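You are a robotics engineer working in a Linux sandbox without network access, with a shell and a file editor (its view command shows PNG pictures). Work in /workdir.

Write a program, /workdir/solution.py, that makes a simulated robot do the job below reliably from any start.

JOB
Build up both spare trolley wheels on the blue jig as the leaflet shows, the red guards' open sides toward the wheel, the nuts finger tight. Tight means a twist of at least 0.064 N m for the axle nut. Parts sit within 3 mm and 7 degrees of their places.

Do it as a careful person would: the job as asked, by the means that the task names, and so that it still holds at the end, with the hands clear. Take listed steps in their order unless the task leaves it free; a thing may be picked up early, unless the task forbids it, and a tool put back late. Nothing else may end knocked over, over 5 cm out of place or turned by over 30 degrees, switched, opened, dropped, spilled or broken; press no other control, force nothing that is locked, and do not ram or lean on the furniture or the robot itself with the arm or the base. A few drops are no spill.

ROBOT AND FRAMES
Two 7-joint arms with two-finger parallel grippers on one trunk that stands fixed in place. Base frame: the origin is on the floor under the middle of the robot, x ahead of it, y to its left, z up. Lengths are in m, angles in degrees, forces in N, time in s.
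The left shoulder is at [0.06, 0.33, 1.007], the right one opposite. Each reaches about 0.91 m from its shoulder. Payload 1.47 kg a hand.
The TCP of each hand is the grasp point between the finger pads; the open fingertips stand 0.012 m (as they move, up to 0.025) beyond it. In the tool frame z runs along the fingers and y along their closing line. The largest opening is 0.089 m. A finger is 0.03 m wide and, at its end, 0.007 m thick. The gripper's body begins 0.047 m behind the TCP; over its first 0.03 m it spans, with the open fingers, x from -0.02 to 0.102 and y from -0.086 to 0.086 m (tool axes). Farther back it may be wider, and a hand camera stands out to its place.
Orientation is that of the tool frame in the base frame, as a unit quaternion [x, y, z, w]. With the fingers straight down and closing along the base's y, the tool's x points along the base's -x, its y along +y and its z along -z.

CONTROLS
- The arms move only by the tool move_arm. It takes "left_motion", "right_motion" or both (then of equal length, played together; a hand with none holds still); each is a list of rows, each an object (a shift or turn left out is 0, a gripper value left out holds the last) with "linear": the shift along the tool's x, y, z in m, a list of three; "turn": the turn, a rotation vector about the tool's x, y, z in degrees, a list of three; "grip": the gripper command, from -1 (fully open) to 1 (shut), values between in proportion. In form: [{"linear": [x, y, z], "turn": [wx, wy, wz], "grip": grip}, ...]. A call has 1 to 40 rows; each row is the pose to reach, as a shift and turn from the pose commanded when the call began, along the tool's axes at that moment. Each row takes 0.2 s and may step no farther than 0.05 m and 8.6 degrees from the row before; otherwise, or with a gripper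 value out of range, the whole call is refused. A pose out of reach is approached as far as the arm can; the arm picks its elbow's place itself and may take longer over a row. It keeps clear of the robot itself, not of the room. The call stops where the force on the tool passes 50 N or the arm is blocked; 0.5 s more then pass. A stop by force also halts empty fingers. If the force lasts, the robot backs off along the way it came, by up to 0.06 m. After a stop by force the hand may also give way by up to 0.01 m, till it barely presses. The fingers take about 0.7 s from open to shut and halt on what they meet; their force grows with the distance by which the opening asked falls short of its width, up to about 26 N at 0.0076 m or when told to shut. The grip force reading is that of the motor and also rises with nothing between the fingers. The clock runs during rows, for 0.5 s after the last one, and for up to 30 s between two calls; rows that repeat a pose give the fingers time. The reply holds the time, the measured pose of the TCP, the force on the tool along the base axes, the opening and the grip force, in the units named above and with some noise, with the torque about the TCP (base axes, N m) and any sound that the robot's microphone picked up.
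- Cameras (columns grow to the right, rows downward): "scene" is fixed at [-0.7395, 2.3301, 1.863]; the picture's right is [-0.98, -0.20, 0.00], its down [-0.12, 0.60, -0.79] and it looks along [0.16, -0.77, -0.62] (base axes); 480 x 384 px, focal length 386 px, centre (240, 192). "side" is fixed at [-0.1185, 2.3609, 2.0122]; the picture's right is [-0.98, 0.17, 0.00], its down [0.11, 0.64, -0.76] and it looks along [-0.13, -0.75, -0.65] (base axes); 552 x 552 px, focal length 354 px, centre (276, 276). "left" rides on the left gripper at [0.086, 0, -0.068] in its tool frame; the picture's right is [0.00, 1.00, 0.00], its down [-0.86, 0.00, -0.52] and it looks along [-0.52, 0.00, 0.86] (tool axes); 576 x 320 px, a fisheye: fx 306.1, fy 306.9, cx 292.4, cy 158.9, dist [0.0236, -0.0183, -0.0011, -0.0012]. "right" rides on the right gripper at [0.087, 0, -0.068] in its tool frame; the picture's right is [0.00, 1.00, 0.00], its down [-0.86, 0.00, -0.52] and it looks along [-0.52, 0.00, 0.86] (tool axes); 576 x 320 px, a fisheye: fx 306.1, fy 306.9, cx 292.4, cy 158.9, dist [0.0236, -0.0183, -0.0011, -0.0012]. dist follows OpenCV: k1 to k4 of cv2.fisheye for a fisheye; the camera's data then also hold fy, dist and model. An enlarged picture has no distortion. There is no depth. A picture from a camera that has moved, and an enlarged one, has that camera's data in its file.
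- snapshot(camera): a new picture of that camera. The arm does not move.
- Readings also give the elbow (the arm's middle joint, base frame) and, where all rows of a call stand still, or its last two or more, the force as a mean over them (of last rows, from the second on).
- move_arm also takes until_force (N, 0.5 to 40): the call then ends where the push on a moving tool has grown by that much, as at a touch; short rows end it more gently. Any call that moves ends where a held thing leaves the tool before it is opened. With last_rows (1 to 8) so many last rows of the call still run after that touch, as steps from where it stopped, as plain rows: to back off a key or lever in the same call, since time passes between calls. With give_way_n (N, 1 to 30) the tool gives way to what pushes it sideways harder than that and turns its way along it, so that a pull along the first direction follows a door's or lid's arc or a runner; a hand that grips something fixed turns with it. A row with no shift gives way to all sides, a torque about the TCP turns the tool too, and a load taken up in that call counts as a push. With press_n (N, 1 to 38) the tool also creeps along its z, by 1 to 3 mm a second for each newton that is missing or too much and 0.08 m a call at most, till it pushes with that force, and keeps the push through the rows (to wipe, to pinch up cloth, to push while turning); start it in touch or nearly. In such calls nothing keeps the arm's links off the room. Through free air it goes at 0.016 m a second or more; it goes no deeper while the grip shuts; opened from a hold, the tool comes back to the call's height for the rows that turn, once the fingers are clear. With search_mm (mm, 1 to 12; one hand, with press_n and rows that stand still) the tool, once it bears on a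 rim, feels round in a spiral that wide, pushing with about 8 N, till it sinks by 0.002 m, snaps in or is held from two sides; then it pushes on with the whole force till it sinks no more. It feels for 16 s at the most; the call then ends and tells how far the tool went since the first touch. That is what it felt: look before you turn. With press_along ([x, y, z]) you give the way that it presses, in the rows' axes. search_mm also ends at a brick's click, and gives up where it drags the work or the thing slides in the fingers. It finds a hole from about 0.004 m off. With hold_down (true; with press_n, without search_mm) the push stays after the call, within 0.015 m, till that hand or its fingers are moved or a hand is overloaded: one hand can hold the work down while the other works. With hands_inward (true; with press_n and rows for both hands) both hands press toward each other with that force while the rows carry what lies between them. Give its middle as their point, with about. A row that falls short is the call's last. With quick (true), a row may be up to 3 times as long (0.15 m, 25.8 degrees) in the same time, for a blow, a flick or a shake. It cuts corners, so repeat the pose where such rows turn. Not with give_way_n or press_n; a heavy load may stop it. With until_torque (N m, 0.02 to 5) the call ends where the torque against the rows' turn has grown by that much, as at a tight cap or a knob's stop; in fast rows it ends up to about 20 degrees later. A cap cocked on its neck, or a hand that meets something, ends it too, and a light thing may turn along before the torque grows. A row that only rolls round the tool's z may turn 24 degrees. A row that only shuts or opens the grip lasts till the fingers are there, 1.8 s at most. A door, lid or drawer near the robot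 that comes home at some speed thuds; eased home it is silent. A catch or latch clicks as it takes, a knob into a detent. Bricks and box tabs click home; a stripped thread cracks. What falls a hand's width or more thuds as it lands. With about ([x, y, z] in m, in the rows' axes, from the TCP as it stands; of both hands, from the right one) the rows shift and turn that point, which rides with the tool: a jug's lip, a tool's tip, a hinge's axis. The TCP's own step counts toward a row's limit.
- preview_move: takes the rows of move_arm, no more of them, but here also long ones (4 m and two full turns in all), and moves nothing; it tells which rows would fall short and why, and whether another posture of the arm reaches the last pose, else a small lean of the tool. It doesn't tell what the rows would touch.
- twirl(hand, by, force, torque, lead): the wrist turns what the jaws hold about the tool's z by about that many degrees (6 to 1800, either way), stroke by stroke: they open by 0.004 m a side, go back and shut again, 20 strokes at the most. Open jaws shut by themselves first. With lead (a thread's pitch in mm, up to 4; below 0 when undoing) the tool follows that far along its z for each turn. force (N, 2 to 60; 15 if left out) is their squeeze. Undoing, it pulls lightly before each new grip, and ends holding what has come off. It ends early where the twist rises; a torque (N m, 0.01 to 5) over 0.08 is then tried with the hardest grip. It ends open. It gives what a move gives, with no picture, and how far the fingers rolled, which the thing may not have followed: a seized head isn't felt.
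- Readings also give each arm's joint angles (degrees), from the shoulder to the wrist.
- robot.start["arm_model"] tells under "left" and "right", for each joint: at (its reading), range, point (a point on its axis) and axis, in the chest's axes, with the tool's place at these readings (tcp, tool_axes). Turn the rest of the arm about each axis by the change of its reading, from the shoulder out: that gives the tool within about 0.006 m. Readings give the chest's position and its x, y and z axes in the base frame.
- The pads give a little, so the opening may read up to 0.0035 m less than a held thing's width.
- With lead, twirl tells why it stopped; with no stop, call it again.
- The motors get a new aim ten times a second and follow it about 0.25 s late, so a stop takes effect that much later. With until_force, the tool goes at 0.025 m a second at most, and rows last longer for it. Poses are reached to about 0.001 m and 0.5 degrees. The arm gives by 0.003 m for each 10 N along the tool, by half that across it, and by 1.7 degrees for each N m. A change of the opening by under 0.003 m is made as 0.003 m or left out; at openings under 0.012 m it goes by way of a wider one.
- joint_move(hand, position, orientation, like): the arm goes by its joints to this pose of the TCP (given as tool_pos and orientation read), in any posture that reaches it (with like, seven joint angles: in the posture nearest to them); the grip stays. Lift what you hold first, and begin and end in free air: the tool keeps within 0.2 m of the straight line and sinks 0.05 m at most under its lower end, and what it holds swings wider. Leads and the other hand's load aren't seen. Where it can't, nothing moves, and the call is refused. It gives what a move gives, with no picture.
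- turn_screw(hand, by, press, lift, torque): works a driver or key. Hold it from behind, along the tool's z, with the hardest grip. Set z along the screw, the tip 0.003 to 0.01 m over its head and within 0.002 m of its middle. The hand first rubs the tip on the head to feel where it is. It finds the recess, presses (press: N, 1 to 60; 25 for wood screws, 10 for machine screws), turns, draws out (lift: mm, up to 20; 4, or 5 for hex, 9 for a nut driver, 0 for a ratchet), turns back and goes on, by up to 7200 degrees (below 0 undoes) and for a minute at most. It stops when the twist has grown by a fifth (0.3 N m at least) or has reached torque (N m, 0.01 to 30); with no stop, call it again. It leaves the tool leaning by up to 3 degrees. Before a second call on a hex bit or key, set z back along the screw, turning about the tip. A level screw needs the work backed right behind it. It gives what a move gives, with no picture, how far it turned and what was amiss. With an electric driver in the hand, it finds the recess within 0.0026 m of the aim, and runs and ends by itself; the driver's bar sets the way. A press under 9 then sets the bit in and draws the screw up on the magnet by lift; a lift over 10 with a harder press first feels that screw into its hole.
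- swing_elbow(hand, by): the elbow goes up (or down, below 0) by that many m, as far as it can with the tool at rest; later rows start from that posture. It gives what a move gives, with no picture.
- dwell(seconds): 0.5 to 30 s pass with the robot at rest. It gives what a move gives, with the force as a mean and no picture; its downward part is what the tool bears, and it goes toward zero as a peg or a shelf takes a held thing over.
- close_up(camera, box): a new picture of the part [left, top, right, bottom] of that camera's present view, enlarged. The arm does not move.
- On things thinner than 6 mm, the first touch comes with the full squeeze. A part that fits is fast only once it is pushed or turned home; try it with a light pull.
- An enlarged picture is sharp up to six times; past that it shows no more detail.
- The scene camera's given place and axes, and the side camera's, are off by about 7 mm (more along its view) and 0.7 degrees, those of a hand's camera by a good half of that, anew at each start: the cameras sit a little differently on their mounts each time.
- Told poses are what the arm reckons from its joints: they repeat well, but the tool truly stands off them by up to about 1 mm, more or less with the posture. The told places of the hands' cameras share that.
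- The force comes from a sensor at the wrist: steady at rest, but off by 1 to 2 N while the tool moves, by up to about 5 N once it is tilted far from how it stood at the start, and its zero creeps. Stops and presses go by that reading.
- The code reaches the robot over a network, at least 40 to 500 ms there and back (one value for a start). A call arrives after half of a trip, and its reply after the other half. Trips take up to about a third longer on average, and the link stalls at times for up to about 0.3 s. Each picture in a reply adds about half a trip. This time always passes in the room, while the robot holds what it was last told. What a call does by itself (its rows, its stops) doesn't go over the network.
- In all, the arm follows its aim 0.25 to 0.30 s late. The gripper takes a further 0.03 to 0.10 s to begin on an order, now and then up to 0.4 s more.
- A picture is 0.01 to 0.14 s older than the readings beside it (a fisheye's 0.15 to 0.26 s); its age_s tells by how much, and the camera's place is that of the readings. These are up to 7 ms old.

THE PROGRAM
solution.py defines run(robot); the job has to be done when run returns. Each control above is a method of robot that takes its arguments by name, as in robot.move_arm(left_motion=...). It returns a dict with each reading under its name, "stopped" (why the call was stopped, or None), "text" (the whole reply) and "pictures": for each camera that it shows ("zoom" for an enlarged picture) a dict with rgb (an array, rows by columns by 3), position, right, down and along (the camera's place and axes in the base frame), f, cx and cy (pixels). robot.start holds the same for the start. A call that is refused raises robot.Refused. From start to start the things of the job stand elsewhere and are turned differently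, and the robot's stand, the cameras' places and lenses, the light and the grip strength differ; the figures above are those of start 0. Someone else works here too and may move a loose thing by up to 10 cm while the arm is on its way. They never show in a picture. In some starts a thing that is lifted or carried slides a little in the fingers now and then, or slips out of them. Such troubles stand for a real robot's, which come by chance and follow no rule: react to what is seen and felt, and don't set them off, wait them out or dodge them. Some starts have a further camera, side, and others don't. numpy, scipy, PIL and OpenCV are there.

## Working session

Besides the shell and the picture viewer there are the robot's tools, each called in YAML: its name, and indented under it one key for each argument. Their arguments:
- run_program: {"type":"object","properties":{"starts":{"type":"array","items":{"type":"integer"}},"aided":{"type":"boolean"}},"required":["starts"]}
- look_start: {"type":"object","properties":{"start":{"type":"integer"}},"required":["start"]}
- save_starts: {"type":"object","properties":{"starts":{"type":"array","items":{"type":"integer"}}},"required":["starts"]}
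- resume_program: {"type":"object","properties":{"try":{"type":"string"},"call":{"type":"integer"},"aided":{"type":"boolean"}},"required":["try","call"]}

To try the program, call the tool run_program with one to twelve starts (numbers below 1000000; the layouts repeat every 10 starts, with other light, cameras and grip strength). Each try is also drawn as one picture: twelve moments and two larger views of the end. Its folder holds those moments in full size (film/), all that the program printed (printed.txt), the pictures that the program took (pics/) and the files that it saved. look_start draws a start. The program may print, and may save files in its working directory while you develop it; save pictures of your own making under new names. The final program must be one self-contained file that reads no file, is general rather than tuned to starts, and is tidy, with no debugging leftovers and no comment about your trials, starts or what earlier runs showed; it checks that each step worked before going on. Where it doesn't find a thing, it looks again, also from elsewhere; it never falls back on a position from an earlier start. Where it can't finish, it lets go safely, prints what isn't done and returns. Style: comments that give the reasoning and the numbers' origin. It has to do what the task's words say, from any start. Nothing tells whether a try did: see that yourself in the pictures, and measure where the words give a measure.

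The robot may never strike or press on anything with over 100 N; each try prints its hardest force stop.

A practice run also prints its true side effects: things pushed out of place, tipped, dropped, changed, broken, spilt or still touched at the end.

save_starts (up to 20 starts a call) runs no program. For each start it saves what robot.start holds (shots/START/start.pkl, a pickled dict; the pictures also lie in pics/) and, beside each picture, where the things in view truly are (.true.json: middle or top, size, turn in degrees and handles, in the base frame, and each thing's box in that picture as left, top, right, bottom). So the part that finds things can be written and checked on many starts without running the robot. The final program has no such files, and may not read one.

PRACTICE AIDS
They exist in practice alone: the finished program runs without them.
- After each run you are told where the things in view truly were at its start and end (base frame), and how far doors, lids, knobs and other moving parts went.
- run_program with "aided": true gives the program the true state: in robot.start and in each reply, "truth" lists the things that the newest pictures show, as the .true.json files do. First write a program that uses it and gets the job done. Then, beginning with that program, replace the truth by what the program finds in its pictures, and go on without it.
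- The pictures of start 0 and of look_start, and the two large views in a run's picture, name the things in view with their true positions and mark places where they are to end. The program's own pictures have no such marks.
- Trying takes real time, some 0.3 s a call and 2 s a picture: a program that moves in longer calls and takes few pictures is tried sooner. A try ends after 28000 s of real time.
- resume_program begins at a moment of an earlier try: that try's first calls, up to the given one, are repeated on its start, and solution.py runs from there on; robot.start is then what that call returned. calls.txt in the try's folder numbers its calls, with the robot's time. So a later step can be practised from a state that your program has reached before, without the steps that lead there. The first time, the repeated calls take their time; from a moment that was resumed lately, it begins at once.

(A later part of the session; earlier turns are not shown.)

```bash
cd /workdir; cat src/d_arm.py src/e_plan.py
```

```text
# ---------------------------------------------------------------- the arms

CRUISE = BENCH + 0.11  # with the TCP this high the fingers pass 20 mm over a bolt in the jig


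class Trouble(Exception):
    """A step did not go as planned."""


class Fatal(Trouble):
    """Trying again would not help."""


class Slipped(Trouble):
    """The held part is gone from the fingers."""


def hand_axes(heading, lean):
    """Fingers down, their tips leaning by lean toward heading; the camera is on that side.

    So the wrist is in the middle of its range, and a leaning hand has its camera on top."""
    return rot_z(heading) @ rot([0, -np.radians(lean), 0]) @ np.diag([1.0, -1.0, -1.0])


def forward(axes):
    """The level direction from the hand's fingers to its camera."""
    return unit(np.array([-axes[1, 1], axes[0, 1], 0.0]))


def way_out(axes):
    """The steepest direction along the finger pads: the hand comes and goes that way."""
    return unit(UP - axes[:, 1] * axes[2, 1])


def finger_length(opening):
    """How far the fingertips stand beyond the TCP: they swing on 55 mm links (fitted to touches)."""
    return np.sqrt(0.055 ** 2 - (opening / 2 - 0.009) ** 2) - 0.0298


def finger_corner(opening):
    """The fingertips' rear corner in the tool frame (they are 30 mm wide): a leaning hand's lowest point."""
    return np.array([-0.015, 0.0, finger_length(opening)])


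def grip_for(opening):
    return float(np.clip(1 - (opening + 0.0008) / 0.045, -1, 1))


@functools.lru_cache
def hand_points(opening):
    """Points on the hand's outside in the tool frame, read off pictures of one hand taken by the other.

    The fingers are given 0.7 mm all round for the errors of sight and of the arm."""
    pad, tip, wide = opening / 2, finger_length(opening) + 0.0007, np.linspace(-1, 1, 11)
    knuckle = np.linspace([0, pad + 0.018, tip - 0.042], [0, 0.052 + 0.39 * opening, -0.042], 6)
    half = np.vstack([grid(0.0157 * wide, pad + np.array([-0.0007, 0.0035, 0.0077]), tip - np.arange(0, 0.04, 0.004)),
                      grid([-0.008, 0, 0.008], [pad + 0.013], tip - np.arange(0.012, 0.04, 0.005)),
                      knuckle + [0.007, 0, 0], knuckle - [0.007, 0, 0],
                      grid(0.027 * wide, np.linspace(0, 0.05, 7), [-0.037]),  # body
                      grid([-0.036, 0.036], [0, 0.025, 0.05], [-0.08, -0.11, -0.14, -0.17]),
                      grid([-0.059], [0, 0.01, 0.02], [-0.074, -0.087, -0.1, -0.113]),  # box on its back
                      grid([0.07, 0.09, 0.107], [0, 0.015], [-0.062, -0.08, -0.098])])  # camera
    return np.vstack([half, half * [1, -1, 1]])


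class Arm:
    """One arm with its camera.  It keeps track of the commanded pose, which rows start from."""

    def __init__(self, robot, side):
        self.robot, self.side, self.reply = robot, side, robot.start
        self.outward = 1 if side == "left" else -1  # the sign of y on this arm's side
        self.shoulder = np.array(robot.start["chest position"]) + robot.start["arm_model"][side]["point"][0]
        self.lens = robot.start["pictures"][side]
        place, axes = self.told_camera(self.lens)
        self.mount = self.axes.T @ (place - self.place), self.axes.T @ axes
        self.mount_error = np.zeros(6)  # shift and turn of the true camera, in the told one's axes
        self.at_rest = False
        self.restart_aim()

    def read(self, name):
        return np.array(self.reply[f"{self.side}_{name}"])

    @property
    def place(self):
        return self.read("tool_pos")

    @property
    def axes(self):
        return Rotation.from_quat(self.read("orientation")).as_matrix()

    @property
    def opening(self):
        return float(self.read("opening"))

    def heading_to(self, point):
        return float(np.degrees(np.arctan2(point[1] - self.shoulder[1], point[0] - self.shoulder[0])))

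    def heading_of(self, place, axes, turned=None):
        """The hand's heading, counted so that it stays within the wrist's range: near that of the arm + turned."""
        ahead, middle = forward(axes), self.heading_to(place) + (45 * self.outward if turned is None else turned)
        return middle + wrap(np.degrees(np.arctan2(ahead[1], ahead[0])) - middle)

    def awkwardness(self, place, axes):
        """A cost, roughly in degrees of lean; infinite where the camera or the hand's back would be lower than
        the fingers.  Turning inward swings the elbow out, toward the wall, so that goes less far."""
        lean = np.degrees(np.arctan2(axes[:, 2] @ forward(axes), -axes[2, 2]))
        aside = np.degrees(np.arcsin(min(abs(axes[2, 1]), 1.0)))
        turn = (self.heading_of(place, axes) - self.heading_to(place)) * self.outward
        if aside > 25 or not -32 < lean < 63 or not -60 <= turn <= 150:
            return np.inf
        return max(lean, -2 * lean) + 2 * aside + 0.1 * abs(turn) + 0.3 * max(turn - 60, 0)

    def wrist(self, place, axes):
        """The wrist's middle: by arm_model 0.247 m behind the TCP and 0.076 m off the tool's axis."""
        behind = place - 0.247 * axes[:, 2]
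        inward = self.shoulder - behind
        return behind + 0.076 * unit(inward - axes[:, 2] * (inward @ axes[:, 2]))

    def spare_reach(self, place, axes):
        """How far the elbow is from straight; upper arm and forearm span 0.649 m."""
        return 0.649 - np.linalg.norm(self.wrist(place, axes) - self.shoulder)

    def least_lean(self, point):
        """The lean that the hand needs to have its TCP at point."""
        return next((lean for lean in range(3, 60)
                     if self.spare_reach(point, hand_axes(self.heading_to(point), lean)) > 0.008), 60)

    # -- moving

    def restart_aim(self):
        self.aim, self.aim_axes, self.aim_count = self.place, self.axes, 1

    def take(self, reply):
        self.reply = reply
        self.restart_aim()
        return reply

    def play(self, poses, grip=None, **options):
        """Run through poses, a row each; True if a touch that was asked for ended it."""
        self.at_rest = False
        for first in range(0, len(poses), 40):
            part = poses[first:first + 40]
            rows = [{"linear": (self.aim_axes.T @ (place - self.aim)).tolist(),
                     "turn": Rotation.from_matrix(self.aim_axes.T @ axes).as_rotvec(degrees=True).tolist(),
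                     **({} if grip is None else {"grip": grip})} for place, axes in part]
            self.reply = self.robot.move_arm(**{self.side + "_motion": rows}, **options)
            self.aim, self.aim_axes = part[-1]
            stop = self.reply["stopped"] or ""
            if stop or "press_n" in options or np.linalg.norm(self.place - self.aim) > 3 * MM:
                self.restart_aim()
            else:
                # Each pose is reached with a chance error of some 0.3 mm: average these out of the aim.
                self.aim_count = min(self.aim_count + 1, 6)
                self.aim = self.aim + (self.place - self.aim) / self.aim_count
                turn = Rotation.from_matrix(self.axes @ self.aim_axes.T).as_rotvec()
                self.aim_axes = rot(turn / self.aim_count) @ self.aim_axes
            if "left the tool" in stop:
                raise Slipped("the part slipped out of the fingers")
            if stop and not options:
                raise Trouble(f"the {self.side} arm met something")
            if stop:
                return True
        return False

    def turns_to(self, goal, goal_axes, count):
        """Axes in count steps from the present ones to those at a goal, the way round that the wrist can go."""
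        swing = self.heading_of(goal, goal_axes) - self.heading_of(self.aim, self.aim_axes, -self.read("joint angles")[6])
        tilt = Rotation.from_matrix(rot_z(-swing) @ goal_axes @ self.aim_axes.T).as_rotvec()
        return [rot_z(swing * share) @ rot(tilt * share) @ self.aim_axes for share in np.linspace(0, 1, count + 1)]

    def go(self, *targets, step=0.03, rest=2, **options):
        """Straight lines through targets (place, axes); rest rows let the arm and its camera settle."""
        poses, (place, axes) = [], (self.aim, self.aim_axes)
        for goal, goal_axes in targets:
            turn = Rotation.from_matrix(goal_axes @ axes.T).as_rotvec()
            count = int(max(np.linalg.norm(goal - place) / step, np.degrees(np.linalg.norm(turn)) / 8)) + 1
            poses += [(place + (goal - place) * k / count, rot(turn * k / count) @ axes) for k in range(1, count + 1)]
            place, axes = goal, goal_axes
        return self.play(poses + poses[-1:] * rest, **options)

    def shift(self, by, **options):
        return self.go((self.aim + by, self.aim_axes), **options)

    def travel(self, place, axes, height=CRUISE, **options):
        """Up to height (of the TCP), across, and down to the pose."""
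        way = np.linspace(at_height(self.aim, max(self.aim[2], height)), at_height(place, max(place[2], height)), 3)
        poses = list(zip(way, self.turns_to(place, axes, 2)))[int(self.aim[2] >= height):]
        self.go(*poses, *[(place, axes)] * int(place[2] < height), **options)
        if np.linalg.norm(self.place - place) > 5 * MM:
            raise Trouble(f"the {self.side} arm fell short")

    def lower(self, depth, force, step=1.2 * MM):
        """Straight down until a touch; True if there was one.  The arm goes on for 0.25 s after it, so
        at 6 mm/s and its stiffness of 3.3 N/mm the push grows by 5 N more at most."""
        return self.shift(-UP * depth, step=step, rest=0, until_force=force)

    def set_fingers(self, opening):
        self.play([(self.aim, self.aim_axes)] * 2, grip=grip_for(opening))

    def rest(self, first_move=False):
        """To the rest pose, high and to the arm's own side, in a posture with the elbow swung inward.

        That keeps the forearm off the wall; along rows the elbow wanders, so it is set anew here."""
        place, axes = at_height(self.shoulder + [0.5, 0, 0], 1.02), hand_axes(0, 0)
        if self.at_rest:
            return
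        if not first_move:
            self.travel(place, axes, rest=0)
        self.take(self.robot.joint_move(hand=self.side, position=place.tolist(),
                                        orientation=Rotation.from_matrix(axes).as_quat().tolist(),
                                        like=[-25 * self.outward, 5, 20 * self.outward, 110, 0, 70, -5 * self.outward]))
        self.at_rest = True

    # -- looking

    @staticmethod
    def told_camera(picture):
        u, _, v = np.linalg.svd(np.array([picture["right"], picture["down"], picture["along"]], float).T)
        return np.array(picture["position"], float), u @ v

    def finger_boxes(self):
        """The fingers as boxes, with 1 mm to spare: 7 mm thick at the end, 12 mm from 20 mm behind it."""
        boxes, tip = [], finger_length(self.opening)
        for sign, (back, thick) in itertools.product((-1, 1), ((0.0, 0.007), (0.02, 0.012))):
            middle = [0, sign * (self.opening + thick + MM) / 2, tip - back - 0.04]
            boxes.append((self.place + self.axes @ middle, self.axes, np.array([0.016, thick / 2 + MM, 0.041])))
        return boxes

    def view_of(self, picture, told=None):
        place, axes = told or self.told_camera(picture)
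        return View(picture, place + axes @ self.mount_error[:3], axes @ rot(self.mount_error[3:]), self.finger_boxes())

    def wide_view(self):
        return self.view_of(self.robot.snapshot(camera=self.side)["pictures"][self.side])

    def close_picture(self, point, radius):
        """An enlarged picture of what lies within radius of point; 96 px is the sixfold one."""
        view = self.view_of(self.lens, (self.place + self.axes @ self.mount[0], self.axes @ self.mount[1]))
        size = np.array(view.rgb.shape[1::-1])
        half = int(np.clip(radius / np.linalg.norm(point - view.place) * view.focal[0], 48, size.min() / 2))
        u, v = np.clip(view.project(point), half, size - half).astype(int).tolist()
        return self.robot.close_up(camera=self.side, box=[u - half, v - half, u + half, v + half])["pictures"]["zoom"]

    def close_view(self, point, radius):
        return self.view_of(self.close_picture(point, radius))

    def feel_height(self, point, opening):
        """Touch a level surface at point with the fingers' corners, until two touches agree."""
        axes = hand_axes(self.heading_to(point), self.least_lean(point + UP * 0.025 + 0.015 * unit(point - self.shoulder)))
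        self.go((point + UP * 0.02 - axes @ finger_corner(opening), axes), grip=grip_for(opening))
        heights = []
        while len(heights) < 5 and self.lower(0.042, 4):
            heights.append((self.place + self.axes @ finger_corner(self.opening))[2])
            self.shift(UP * 3 * MM, rest=1)
            if len(heights) > 1 and abs(heights[-1] - heights[-2]) < 0.4 * MM:
                return np.mean(heights[-2:])
        raise Trouble("the jig could not be felt")

    def calibrate(self, socket):
        """Find how the camera really sits, and return the socket's true place.

        Shifted views of the socket give the camera's turn, turned views its offset from the tool's axis.
        No view can tell its offset along that axis, so a touch on the socket's top settles that."""
        heading, sights = self.heading_to(socket.place), []

        def misses(x, height):
            gaps = [(c + a @ (x[:3] + rot(x[3:6]) @ q) - x[6:], a @ unit(q)) for c, a, q in sights]
            # A fit is good to 0.15 mm across the line of sight, and a fifth as good along it.
            return np.concatenate([(gap - 0.8 * ray * (ray @ gap)) / (0.15 * MM) for gap, ray in gaps]
                                  + [x[:3] / 0.005, x[3:6] / 0.007, [(x[8] - height) / (0.1 * MM)]])

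        def solve(height):
            x = least_squares(misses, np.r_[self.mount_error, socket.top], x_scale=MM, args=(height,)).x
            self.mount_error = x[:6]
            print('calib', (x * 1000).round(2), (misses(x, height)[:-7] * 0.15).round(2)) if len(sights) > 5 else 0  # DEV
            return socket.moved(x[6:] - socket.top)

        for turn, back, aside, above in ((0, 40, 0, 140), (0, 55, 0, 55), (0, 35, 35, 50), (0, 35, -35, 50),
                                         (50, 30, 0, 50), (100, 30, 0, 50), (150, 30, 0, 50)):
            self.go((socket.top + rot_z(heading) @ [-back, aside, above] * MM,
                     hand_axes(heading + turn * self.outward, 0)), grip=-1)
            picture = self.close_picture(socket.top, 0.03)
            view = self.view_of(picture)
            rises = range(-6, 7, 2) if sights else range(-18, 19, 3)
            fit = locate(view, variants(socket, rises, along=socket.top - view.place), 0.016, (0.02, 0.02, 0))
            dbg(view, [fit], 'cal')  # DEV
            if fit.support > LIKELY:
                sights.append((*self.told_camera(picture), view.axes.T @ (fit.top - view.place)))
                socket = solve(fit.top[2])
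        if len(sights) < 5:
            raise Trouble(f"the {self.side} camera could not be calibrated")
        self.go((self.aim, hand_axes(heading + 75 * self.outward, 0)), rest=0)
        return solve(self.feel_height(socket.top, 0.02))

# ---------------------------------------------------------------- the bench

WALL_GAP = 0.04  # from the bench's right edge to the wall beside it (felt with the hand)
CELL = 0.04  # the search tries each shape once in each such square; an enlarged picture holds 3 by 3 of them
LEVELS = (0, 9, 18)  # mm over the bench: parts stand on it, on the boards or on their pegs


class Plan:
    """A wide picture redrawn as a map of the bench, 1 mm to the pixel; rows run along x, columns along y."""

    def __init__(self, view):
        self.corner = at_height(view.place - [0.2, 0.36, 0], BENCH)
        self.points = self.corner + np.moveaxis(np.mgrid[:480, :720, :1][..., 0], 0, -1) * MM
        seen = view.shows(self.points)
        uv = view.project(self.points).astype(np.float32)
        tone = np.log(cv2.GaussianBlur(cv2.remap(view.rgb, uv, None, cv2.INTER_LINEAR), (0, 0), 1.3) + 8.0)
        # The top is the bluest large thing in view, whatever the colour cast; in these logarithms grey
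        # lies some 0.4 below it.
        blueness = tone[..., 2] - tone[..., 0]
        blueness -= np.percentile(blueness[seen & (self.points[..., 0] > 0.52)], 80)
        labels, _ = ndimage.label(ndimage.binary_opening(seen & (blueness > -0.17), iterations=2))
        self.blue = labels == np.argmax([0, *np.bincount(labels.ravel())[1:]])
        # Things on the bench lie within the top's hull.  So does the leaflet at its back, beyond the jig and
        # the boards; unlike them it has no top behind it.
        hull = cv2.convexHull(np.argwhere(self.blue)[:, ::-1].astype(np.int32))
        top = cv2.fillConvexPoly(np.zeros_like(labels), hull, 1) > 0
        top &= (np.cumsum(self.blue[::-1], 0)[::-1] > 0) | (self.points[..., 0] < 0.8)
        self.near_top = ndimage.distance_transform_edt(~top) * MM < CELL

    def right_edge(self):
        """The y at which the top ends on the right; fingers and boards hide that edge in some rows."""
        return self.corner[1] + np.percentile(self.blue.argmax(1)[self.blue.any(1)], 20) * MM

    def on_bench(self, point):
        """False for the floor, the next bench and the leaflet with its pictures of parts."""
        return self.near_top[tuple(np.clip(((point - self.corner) / MM).astype(int)[:2], 0, (479, 719)))]

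    def free_spots(self):
        """Bare places, with their distance to the nearest thing or edge."""
        room = ndimage.distance_transform_edt(np.pad(self.blue, 1))[1:-1, 1:-1] * MM
        return [(p, r) for p, r in zip(self.points[::15, ::15].reshape(-1, 3), room[::15, ::15].ravel()) if r > 0.03]


class Bench:
    """The two arms, and what they have seen of the bench."""

    def __init__(self, robot):
        self.left, self.right = self.arms = Arm(robot, "left"), Arm(robot, "right")
        self.loose = []  # parts still to be fitted
        self.fixed = []  # sockets, fitted parts and emptied pegs
        self.free = {}  # bare places, as seen from each lookout
        self.wall = -np.inf

    def make_way_for(self, arm):
        for other in self.arms:
            if other is not arm:
                other.rest()
        return arm

    def found(self, shape):
        return sorted((part for part in self.loose if part.shape is shape), key=lambda part: -part.support)

    def note(self, fit, view):
        """Keep a find, unless a thing with more edges to show for it lies on the same line of sight.

        A bearing's inner ring, for one, passes for a spacer."""
        def in_line(thing):
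            return np.linalg.norm(np.cross(unit(fit.middle - view.place), thing.middle - fit.middle)) < 0.015

        rivals = list(filter(in_line, self.loose))
        if not any(map(in_line, self.fixed)) and all(fit.evidence > rival.evidence for rival in rivals):
            self.loose = [part for part in self.loose if part not in rivals] + [fit]
            dbg(view, [fit], 'find', False)  # DEV

    def scan(self, view, cell, shapes):
        ray = unit(cell - view.place)
        for shape in shapes:
            guess = Fit(shape, view.on_level(view.project(cell), BENCH + shape.height / 2) - UP * shape.height / 2)
            levels = LEVELS if shape.radius > 0.01 else LEVELS[1:2]  # a small part looks the same at all of them
            fit = locate(view, variants(guess, levels, range(0, 60, 15), ray), 0.6 * CELL, (0.03, 0.004, 0))
            if fit.support > SURE:
                self.note(fit, view)

    def sweep(self, shapes, near, shift=0.0):
        """Look the bench over for these shapes, beginning round the point near; yields after each picture.

        From 0.36 m up, each lookout has two rows of three tiles in the part of the picture that the fingers
        leave clear.  With a shift, all is seen from elsewhere and under other glints."""
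        def squares(middle, size, rows):
            return sorted((middle + size * np.array([x, y, 0]) for x in rows for y in (-1, 0, 1)),
                          key=lambda square: apart(square, near))

        shift = np.array([0.4, 1, 0]) * shift
        blocks = [(np.array([x, y, BENCH + 0.015]) + shift, np.array([eye, max(y, -0.32), BENCH + 0.36]) + shift, lean)
                  for x, eye, lean in ((0.61, 0.64, 17), (0.85, 0.77, 31)) for y in (-0.42, -0.06, 0.3)]
        for middle, eye, lean in sorted(blocks, key=lambda block: apart(block[0], near)):
            arm, axes = self.make_way_for(self.left if eye[1] > 0.1 else self.right), hand_axes(0, lean)
            arm.travel(eye - axes @ arm.mount[0], axes, step=0.04, grip=-1)
            plan = Plan(arm.wide_view())
            self.free[round(eye[0], 1), round(eye[1], 1)] = plan.free_spots()
            if eye[1] < -0.2:
                self.wall = plan.right_edge() - WALL_GAP
                print('wall', self.wall)  # DEV
            for tile in squares(middle, 3 * CELL, (-0.5, 0.5)):
                cells = list(filter(plan.on_bench, squares(tile, CELL, (-1, 0, 1))))
                if cells:
                    view = arm.close_view(tile, 2 * CELL)
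                    for cell in cells:
                        self.scan(view, cell, shapes)
                    yield

    def search(self, shapes, near, enough):
        """Sweep until enough() holds, from other lookouts if need be."""
        return enough() or any(enough() for shift in (0.0, 0.05) for _ in self.sweep(shapes, near, shift))

    def clears(self, arm, place, axes, opening, spare=()):
        """Whether the hand at this pose, and on its way down there, keeps off the wall and off other things.

        The forearm's end reaches 0.086 m round the wrist's middle (felt on the wall)."""
        points = hand_points(opening) @ axes.T + place
        if min(points[:, 1].min(), arm.wrist(place, axes)[1] - 0.086) < self.wall + 0.008:
            return False
        for thing in self.loose + self.fixed:
            if all(apart(thing.middle, spot) > 0.008 for spot in spare):
                low = points[points[:, 2] < max(thing.top[2], thing.place[2]) + 0.003]
                if (np.linalg.norm(low[:, :2] - thing.middle[:2], axis=1) < thing.shape.radius + 0.004).any():
                    return False
        return True

    def free_spot(self, radius, near):
        """A bare place for a part of this radius; the jig is blue too, so it is told by its sockets."""
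        spots = [spot for spot, room in itertools.chain(*self.free.values()) if room > radius + 0.025
                 and all(apart(spot, thing.place) > radius + (0.095 if thing.shape is SOCKET else thing.shape.radius + 0.025)
                         for thing in self.loose + self.fixed)]
        if not spots:
            raise Trouble("there is no free place on the bench")
        return min(spots, key=lambda spot: apart(spot, near))
```

```bash
cd /workdir; cat src/g_job.py; cat scratch/dev.py; cat scratch/lib.py; ls runs | tail -30; ls scratch shots
```

```text
# ---------------------------------------------------------------- the job

# The leaflet's steps.  Lengths: the width that is gripped, how far below the part's top, the seat of its foot over
# the bolt's foot, and the level (of the stack so far) that the fingertips must stay above.
Step = collections.namedtuple("Step", "name shape width depth seat floor")
STEPS = [Step(name, shape, *np.array(lengths) * MM) for name, shape, *lengths in (
    ("bolt", BOLT, 8, 19, 0, 5),
    ("lower guard", GUARD_UP, 51.5, 7.5, 5, 0),
    ("lower bearing", BEARING, 22, 5, 8, 14),
    ("spacer", SPACER, 12.4, 7.5, 15, 15),
    ("wheel", WHEEL, 29, 6.5, 8, 0),  # by its hub: the tyre is wider than the jaws open
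    ("upper bearing", BEARING, 22, 4.5, 25, 32),
    ("upper guard", GUARD_DOWN, 51.5, 7, 26, 32),
    ("nut", NUT, 13, 4.5, 35.3, 35))]
SOCKET_DEPTH = 0.0042
PLAY = 0.009  # the fingers pass a part with half of this to spare on each side
DIP = 1.5 * MM  # a leaning finger's corner goes this much lower than the point that it grips with
TWIST = 0.1  # N m: half as much again as the 0.064 that the job asks for
THREAD = 1.25  # mm, the pitch of M8

Grasp = collections.namedtuple("Grasp", "arm axes end_axes")


def grip_place(step, foot, axes):
    """Where the TCP is when a hand with these axes grips the part that stands at foot."""
    point = finger_corner(step.width)
    point[0] = min(0.0, point[0] + DIP / max(axes[2, 0], 1e-3))
    return foot + UP * (step.shape.height - step.depth) - axes @ point


def forward(axes):
    """The level direction from the hand's fingers to its camera."""
    return unit(np.cross(UP, axes[:, 1]))


class Job(Bench):
    def __init__(self, robot):
        super().__init__(robot)
        self.robot = robot
        self.sockets = []
        self.held = None  # the part in the hand: arm, step, and its pose in the tool frame
        self.last_seen = {}  # where to begin the search for a shape

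    # -- getting to know the bench

    def prepare(self):
        for arm in self.arms:
            arm.rest(first_move=True)
        middle = np.array([0.62, -0.06, BENCH])

        def pair():
            """The jig's sockets stand 0.13 m apart; a wheel's hub alone may pass for one."""
            return next((sorted(two, key=lambda socket: -socket.place[1])
                         for two in itertools.combinations(self.found(SOCKET), 2)
                         if abs(apart(two[0].place, two[1].place) - 0.13) < 0.012), None)

        if not self.search([SOCKET], middle, pair):
            raise Trouble("the jig was not found")
        self.sockets = [self.make_way_for(arm).calibrate(socket) for arm, socket in zip(self.arms, pair())]
        self.loose, self.fixed = [], list(self.sockets)
        for _ in self.sweep(PARTS, np.array([0.6, -0.5, BENCH])):
            pass
        for part in self.loose: print('   loose', NAMES[part.shape], (part.place * 1000).round(), round(part.support, 2))  # DEV

    # -- planning

    def plan(self, step, part, goal, yaw=None, on_thread=False):
        """The most upright grasp that can both take the part and put its foot at goal, turned to yaw if given."""
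        turns = range(-60, 61, 5)
        for lean, arm, turn in sorted(itertools.product(range(1, 5) if on_thread else range(0, 54, 2), self.arms, turns),
                                      key=lambda way: way[0] + 0.1 * abs(way[2])):
            heading, end_heading = arm.heading_to(part.place) + turn, arm.heading_to(goal)
            if step.shape is NUT:  # by its flats
                heading += wrap(part.yaw + 30 - heading, 60)
            if yaw is not None:
                end_heading += wrap(heading + yaw - part.yaw - end_heading, 60)
            # A nut is turned about the tool's axis; one degree of lean gives the reach to the farther socket.
            grasp = Grasp(arm, hand_axes(heading, lean), hand_axes(end_heading, 1 if on_thread else lean))
            poses = [(grip_place(step, foot, axes), axes) for foot, axes in zip((part.place, goal), grasp[1:])]
            if all(arm.spare_reach(*pose) > (0.002 if on_thread else 0.01)
                   and self.clears(arm, *pose, step.width + PLAY, spare=(part.middle, goal)) for pose in poses):
                print('   plan', arm.side, 'heading %.0f end %.0f lean %d' % (heading, end_heading, lean))  # DEV
                return grasp
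        return None

    # -- handling

    def inspect(self, step, part, grasp):
        """Bring the open hand over the part, and measure it from two places on the way."""
        arm, axes, size = grasp.arm, grasp.axes, max(step.shape.radius, step.shape.height / 2)
        arm.travel(grip_place(step, part.place, axes) + UP * (step.depth + 0.04) - 0.035 * forward(axes), axes,
                   grip=grip_for(step.width + PLAY))
        first = arm.close_view(part.middle, size + 0.016)
        guesses = variants(part, range(-9, 16, 3), (-10, 0, 10), part.middle - first.place)
        part = locate(first, guesses, 0.014, (0.02, 0.004, 0))
        dbg(first, [part], 'first')  # DEV
        if part.support < LIKELY:
            return None
        arm.go((grip_place(step, part.place, axes) + UP * (step.depth + 0.012), axes))
        second = arm.close_view(part.middle, size + 0.008)
        again = locate(second, variants(part, range(-4, 5, 2), along=part.middle - first.place), 0.003, (0.005, 0.004, 0))
        dbg(second, [again], 'second')  # DEV
        if again.support < LIKELY:
            return None
        part = refine([first, second], again, (0.003, 0.003, 0))
        dbg(second, [part], 'both', False)  # DEV
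        return part

    def pick(self, step, part, grasp):
        arm, axes = grasp.arm, grasp.axes
        self.make_way_for(arm).rest()
        self.loose.remove(part)
        self.last_seen[step.shape] = part.place
        part = self.inspect(step, part, grasp)
        if part is None:
            raise Trouble("it is no longer where it was seen")
        place = grip_place(step, part.place, axes)
        arm.go((place + UP * (step.depth + 0.004), axes), rest=0)
        arm.go((place, axes), step=2.5 * MM, rest=0, until_force=6)
        if arm.place[2] > place[2] + 2 * MM:
            raise Trouble("the fingers met something on their way down")
        arm.play([(arm.aim, arm.aim_axes)] * 3, grip=1)
        if not -0.0035 < arm.opening - step.width < 0.0025:
            raise Trouble("the fingers did not close on it")
        held = part.into(arm.place, arm.axes)
        print('   grip', (held.place * 1000).round(2))  # DEV
        self.held = arm, step, held.moved(np.array([0, -held.middle[1], 0]))
        if part.place[2] > BENCH + 0.011:
            self.fixed.append(Fit(PEG, part.place))
        if arm.shift(UP * 0.014, step=0.005, rest=0, until_force=15):
            raise Trouble("it does not come off")

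    def in_hand(self):
        """Look at the held part, which may have slid, and return its pose in the tool frame."""
        arm, step, held = self.held
        if arm.opening < step.width - 0.0035:
            raise Slipped("the part slipped out of the fingers")
        guess = held.out_of(arm.place, arm.axes)
        view = arm.close_view(guess.middle, max(step.shape.radius, step.shape.height / 2) + 0.01)
        fit = locate(view, [guess], 0.003, (0.002, 0.0007, 2))
        dbg(view, [fit], 'held')  # DEV
        if fit.support < SURE:
            tilted = [guess.moved(turn=rot(arm.axes[:, 1] * np.radians(tilt))) for tilt in range(-30, 31, 6)]
            guesses = [g for t in tilted for g in variants(t, (-6, -3, 0, 3))]
            fit = max(fit, locate(view, guesses, 0.01, (0.005, 0.002, 4)), key=lambda f: f.support)
            dbg(view, [fit], 'held_wide')  # DEV
        if fit.support > LIKELY:
            print('   slid', ((fit.middle - guess.middle) @ arm.axes * 1000).round(2), Rotation.from_matrix(arm.axes.T @ fit.axes @ guess.axes.T @ arm.axes).as_rotvec(degrees=True).round(1))  # DEV
            self.held = arm, step, fit.into(arm.place, arm.axes)
        return self.held[2]

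    def carry(self, foot, axes, **options):
        """Take the held part's foot to this place, at 0.1 m/s and just clear of the bolts in the jig."""
        arm, _, held = self.held
        level = self.sockets[0].top[2] - SOCKET_DEPTH + BOLT.height + 0.008
        arm.travel(foot - axes @ held.place, axes, level - (axes @ held.place)[2], step=0.02, **options)

    def let_go(self):
        arm, step, _ = self.held
        self.held = None
        arm.set_fingers(step.width + PLAY)

    def put_down(self, spot, axes):
        arm, step, held = self.held
        self.carry(spot + UP * 0.022, axes, rest=0)
        arm.lower(0.028, 4)
        self.loose.append(held.out_of(arm.place, arm.axes))
        self.let_go()
        arm.go((at_height(arm.aim, CRUISE), arm.aim_axes), rest=0)

    def find_axis(self, arm, step, socket):
        """The place of the bolt's foot, and the socket's turn, as this arm sees them from where it is."""
        foot = socket.top - UP * SOCKET_DEPTH
        guess = socket if step.shape is BOLT else Fit(BOLT_END, foot)
        view = arm.close_view(guess.top, guess.shape.radius + 0.006)
        fit = locate(view, [guess], 0.004, (0.004, 0.0003, 0))
        dbg(view, [fit], 'axis')  # DEV
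        if fit.support < LIKELY:
            raise Trouble("its place on the jig can't be seen")
        return at_height(fit.place, foot[2]), fit.yaw

    def square_up(self, axes, yaw):
        """The axes nearest to these in which the held part stands upright, and a bolt's head matches the socket."""
        _, step, held = self.held
        part = held.out_of(0.0, axes)
        if part.tilt > 2 and step.shape is not NUT:
            axes = rot(unit(np.cross(part.axes[:, 2], UP)) * np.radians(part.tilt)) @ axes
        return rot_z(wrap(yaw - held.out_of(0.0, axes).yaw, 60)) @ axes if step.shape is BOLT else axes

    def offer(self, socket, axes):
        """Bring the held part onto its place as far as the fingers can go along; True if it went."""
        arm, step, _ = self.held
        foot = socket.top - UP * SOCKET_DEPTH
        # 57 mm short of the bolt, the camera looks almost straight down on it, past the part.
        self.carry(foot + UP * (BOLT.height + 0.008) - max(0.057, step.shape.radius + 0.025) * forward(axes), axes)
        foot, yaw = self.find_axis(arm, step, socket)
        held = self.in_hand()
        axes = self.square_up(axes, yaw)
        mouth = SOCKET_DEPTH if step.shape is BOLT else BOLT.height
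        self.carry(foot + UP * (mouth + 0.004), axes, rest=1)

        def height():
            return (arm.place + arm.axes @ held.place - foot)[2]

        print('   off', ((arm.place + arm.axes @ held.place - foot) * 1000).round(2))  # DEV
        below = (arm.axes @ (held.place - finger_corner(step.width)))[2]
        end = max(step.seat, step.floor + 0.7 * MM + below)
        if step.shape is NUT:
            return arm.lower(height() - (mouth - 0.004), 3, 0.7 * MM)
        for force in (6, 12):
            if height() > end + 1.2 * MM:
                arm.lower(height() - end, force)
                print('   off', ((arm.place + arm.axes @ held.place - foot) * 1000).round(2), 'end', round(end * 1000, 1))  # DEV
        if height() > max(end + 1.5 * MM, mouth - 0.004):
            arm.play([(arm.aim, arm.aim_axes)] * 2, press_n=8, search_mm=3, press_along=(-UP @ arm.aim_axes).tolist())
            print('RES search', step.name, ((arm.place + arm.axes @ held.place - foot) * 1000).round(2))  # DEV
        return height() < max(end + 1.5 * MM, mouth - 0.004)

    def tighten(self, arm):
        """Run the nut down until the twist rises to TWIST; seven mm of thread take 2000 degrees."""
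        for _ in range(4):
            reply = arm.take(self.robot.twirl(hand=arm.side, by=1800, force=15, torque=TWIST, lead=THREAD))
            print('   twirl', reply['text'].split(chr(10))[-3:])  # DEV
            if "torque asked for" in reply["text"]:
                return True
        return False

    def proud_by(self, arm, step, socket):
        """How far the part stands over its seat, from two places; None if it isn't on the bolt."""
        foot, axes = socket.top - UP * SOCKET_DEPTH, hand_axes(arm.heading_to(socket.place), arm.least_lean(socket.top))
        guess, views, fits = Fit(step.shape, foot + UP * step.seat, socket.axes), [], []
        if step.shape is BOLT:  # its head is sunk out of sight
            guess = Fit(BOLT_END, foot)
        arm.go((at_height(arm.aim, max(arm.aim[2], CRUISE)), arm.aim_axes), rest=0)
        for back in (0.0, 0.057):
            arm.go((at_height(foot, CRUISE) - back * forward(axes), axes), grip=-1)
            views.append(arm.close_view(guess.top, guess.shape.radius + 0.012))
            fits.append(locate(views[-1], variants(guess, (0, 2, 4, 7, 10), range(0, 60, 10)), 0.0015, (0.001, 0.002, 1)))
            dbg(views[-1], fits[-1:], 'seat')  # DEV
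        fit = refine(views, fits[0], (0.001, 0.002, 2))
        dbg(views[0], [fit], 'seat_both', False)  # DEV
        print('RES' if abs(fit.place[2] - guess.place[2]) > 0.0013 or max(f.support for f in fits) < SURE else '  ', 'seat', step.name, ((fit.place - guess.place) * 1000).round(2), round(fit.support, 2))  # DEV
        return (fit.place - guess.place)[2] if max(f.support for f in fits) > LIKELY else None

    def press(self, step, socket):
        """Push a part that hangs on the bolt home, with a finger on either side of the bolt."""
        arm, foot = self.make_way_for(self.right), socket.top - UP * SOCKET_DEPTH
        axes = hand_axes(arm.heading_to(foot), 1)
        arm.travel(foot + UP * (BOLT.height + 0.004 + finger_length(0.011)), axes, grip=grip_for(0.011))
        arm.lower(BOLT.height + 0.006 - step.seat - min(step.shape.height, 0.003 if step.shape is GUARD_UP else 1), 12)
        return arm

    def seated(self, arm, step, socket):
        proud = self.proud_by(arm, step, socket)
        if proud is not None and proud > 1.2 * MM and step.shape not in (BOLT, NUT):
            proud = self.proud_by(self.press(step, socket), step, socket)
        return proud is not None and proud < 2.5 * MM

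    def fetch(self, step, socket):
        """Get a part for this step into a hand that can fit it; returns the hand's axes for that."""
        near = self.last_seen.get(step.shape, socket.place)
        if not self.search(PARTS, near, lambda: self.found(step.shape)):
            raise Fatal("it was not found")
        part, goal = self.found(step.shape)[0], socket.top + UP * (step.seat - SOCKET_DEPTH)
        grasp = self.plan(step, part, goal, socket.yaw if step.shape is BOLT else None, step.shape is NUT)
        if grasp:
            self.pick(step, part, grasp)
            return grasp.end_axes
        # No one grasp will do: bring the part to a handier place first.
        spot = self.free_spot(step.shape.radius, np.array([0.58, -0.15, BENCH]))
        grasp = self.plan(step, part, spot)
        if not grasp:
            self.loose.remove(part)
            raise Trouble("it can't be reached")
        self.pick(step, part, grasp)
        self.put_down(spot, grasp.end_axes)
        raise Trouble("it had to be gripped anew")

    def fit_part(self, step, socket):
        axes = self.fetch(step, socket)
        arm = self.held[0]
        if not any(self.offer(socket, axes) for _ in range(3)):
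            raise Trouble("it does not go on")
        if step.shape is NUT:
            self.held = None
            if not self.tighten(arm):
                raise Trouble("it does not get tight")
        else:
            self.let_go()
        if not self.seated(arm, step, socket):
            raise Fatal("it is not in its place")

    def recover(self, trouble):
        """Empty the hand, so that the step can begin anew."""
        if self.held:
            arm, step, held = self.held
            self.last_seen[step.shape] = arm.place
            if isinstance(trouble, Slipped):
                self.let_go()
            else:
                self.put_down(self.free_spot(step.shape.radius, np.array([0.58, -0.15, BENCH])), arm.aim_axes)

    def build(self):
        for step, (side, socket) in itertools.product(STEPS, zip(("left", "right"), self.sockets)):
            for attempt in range(5):
                print('STEP', step.name, side)  # DEV
                try:
                    self.fit_part(step, socket)
                    break
                except Fatal:
                    raise
                except Trouble as trouble:
                    print('RES trouble', step.name, side, trouble, self.robot.n)  # DEV
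                    self.recover(trouble)
            else:
                raise Trouble(f"the {side} {step.name}")
            self.fixed.append(Fit(step.shape, socket.top + UP * (step.seat - SOCKET_DEPTH)))


def run(robot):
    job = Job(robot)
    try:
        job.prepare()
        job.build()
        print("Done")
    except Trouble as trouble:
        print(f"Not done: {trouble}")
    job.make_way_for(None)

# ======== development hooks
import pickle as _pk
np.set_printoptions(suppress=True,linewidth=200)
_n=[0]
_print=print
def print(*a,**k):
    with open("log.txt","a") as f: _print(*a,file=f)
    if a and str(a[0]).startswith(("RES","Not done","Done")): _print(*a)
NAMES={v:k for k,v in list(globals().items()) if isinstance(v,Shape)}
def dbg(view,items,name,save=True):
    im=view.rgb.copy()
    for f,col in zip(items,[(0,255,0),(255,0,255),(0,255,255),(255,255,0)]*5):
        print('   fit',name,NAMES[f.shape],(f.place*1000).round(2),'yaw %.1f tilt %.1f sup %.2f'%(f.yaw,f.tilt,f.support),'d%03d'%(_n[0]+1) if save else '')
        if not save: continue
        p,n=outline(view,f.shape,f.place,f.axes,6)
        for u,w in np.rint(view.project(p@f.axes.T+f.place)).astype(int): im[w:w+2,u:u+2]=col
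    if save: _n[0]+=1; cv2.imwrite('d%03d_%s.jpg'%(_n[0],name),im[:,:,::-1])
class _Spy:
    def __init__(s,r):
        s._r=r; s.start=dict(r.start); s.Refused=r.Refused; s.n=0; s.seen=set()
        if 'arm_model' not in s.start or 'left' not in s.start.get('pictures',{}):
            print('resumed',list(s.start)[:3])
            s.start.update(r.dwell(seconds=0.5))
            s.start['arm_model']={'left':{'point':[[0.06,0.33,0]]},'right':{'point':[[0.06,-0.33,0]]}}
            s.start['pictures']={h:r.snapshot(camera=h)['pictures'][h] for h in('left','right')}
    def __getattr__(s,k):
        def call(**kw):
            r=getattr(s._r,k)(**kw); s.n+=1
            for t in r.get('truth') or []:
                c=np.array(t['centre']); key=(t['name'],tuple(c.round(3)),round(t.get('tilt',0)))
                if key not in s.seen: s.seen.add(key); print('      truth',key[0],c,'tilt',key[2],'yaw',t.get('yaw'))
            if 't' in r:
                h=kw.get('hand') or ('left' if 'left_motion' in kw else 'right')
                opt={a:b for a,b in kw.items() if not a.endswith('_motion') and a not in('hand','position','orientation','like')}
                extra=[l for l in r['text'].split('\n') if not l.startswith(('t:','left_','right_','chest','right joints','left joints'))]
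                if 'leant' in r['text']: print('RES LEANT',s.n,extra)
                print('#%d t%.0f %s %s %s'%(s.n,r['t'],k,h,opt or ''),r[h+'_tool_pos'],'F',r[h+'_force'],'op',r[h+'_opening'],'g',r[h+'_grasp_force'],'J',np.rint(r[h+'_joint angles']).astype(int),'E%.3f'%r[h+'_elbow'][1],' '.join(extra)[:260])
            return r
        return call
_run=run
def run(robot):
    _run(_Spy(robot))
import glob,os,pickle,sys
_d=os.path.dirname(os.path.abspath(__file__))
for _f in sorted(glob.glob(_d+'/../src/*.py')): exec(compile(open(_f).read(),_f,'exec'))
np.set_printoptions(suppress=True,linewidth=170)
def told(c):
    u,_,vt=np.linalg.svd(np.array([c['right'],c['down'],c['along']],float).T); return np.array(c['position'],float),u@vt
def mkview(c,X=np.zeros(6),blind=()):
    C,R=told(c); return View(c,C+R@X[:3],R@rot(X[3:6]),blind)
def overlay(v,shape,f,col=(0,255,0),im=None,gap=5):
    im=v.rgb.copy() if im is None else im
    p,n=outline(v,shape,f.place,f.axes,gap)
    for u,w in np.rint(v.project(p@f.axes.T+f.place)).astype(int): im[w,u]=col
    return im
def crop(v,im,P,h=150):
    u,w=np.rint(v.project(P)).astype(int); im=np.pad(im,((h,h),(h,h),(0,0))); u=np.clip(u,0,im.shape[1]-2*h);w=np.clip(w,0,im.shape[0]-2*h); return im[w:w+2*h,u:u+2*h]
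def sheet(ims,cols,name='a.png',scale=1):
    ims=list(ims)
    while len(ims)%cols: ims.append(np.zeros_like(ims[0]))
    a=np.vstack([np.hstack(ims[i:i+cols]) for i in range(0,len(ims),cols)])
    if scale!=1: a=cv2.resize(a,None,fx=scale,fy=scale,interpolation=cv2.INTER_AREA if scale<1 else cv2.INTER_CUBIC)
    cv2.imwrite(os.path.join(_d,name),a[:,:,::-1])
import json,re
def loadpic(f):
    d=json.load(open(f[:-4]+'.json')); d['rgb']=cv2.imread(f)[:,:,::-1].copy(); return d
def zooms(run): return sorted(glob.glob(_d+f'/../runs/{run}/pics/*zoom.png'))
011_start7
011_start8
011_start9
012_start6
013_start7
014_start12
014_start14
014_start19
014_start26
014_start35
015_start12
015_start14
015_start19
015_start26
015_start35
016_start40
016_start49
017_start50
017_start51
017_start52
017_start53
017_start54
017_start55
017_start56
017_start57
017_start58
017_start59
018_start57
019_start54
020_start54
scratch:
a.png
b.png
base.py
brief.sh
calls.sh
dev.py
geo.py
lib.py
m0.png
m5.png
mont.py
mont2.py
o1.txt
o2.txt
old_plan.py
src_v1
t1.py
t10.py
t11.py
t12.py
t13.py
t14.py
t14_12.pkl
t14_19.pkl
t15.py
t16.py
t2.py
t3.py
t4.py
t5.py
t6.py
t7.py
t8.py
t9.py
x1.py
x10.py
x11.py
x2.py
x3.py
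x4.py
x5.py
x6.py
x7.py
x8.py
x9.py
xcommon.py

shots:
0
1
10
11
17
2
20
27
3
30
4
5
6
7
8
9
```

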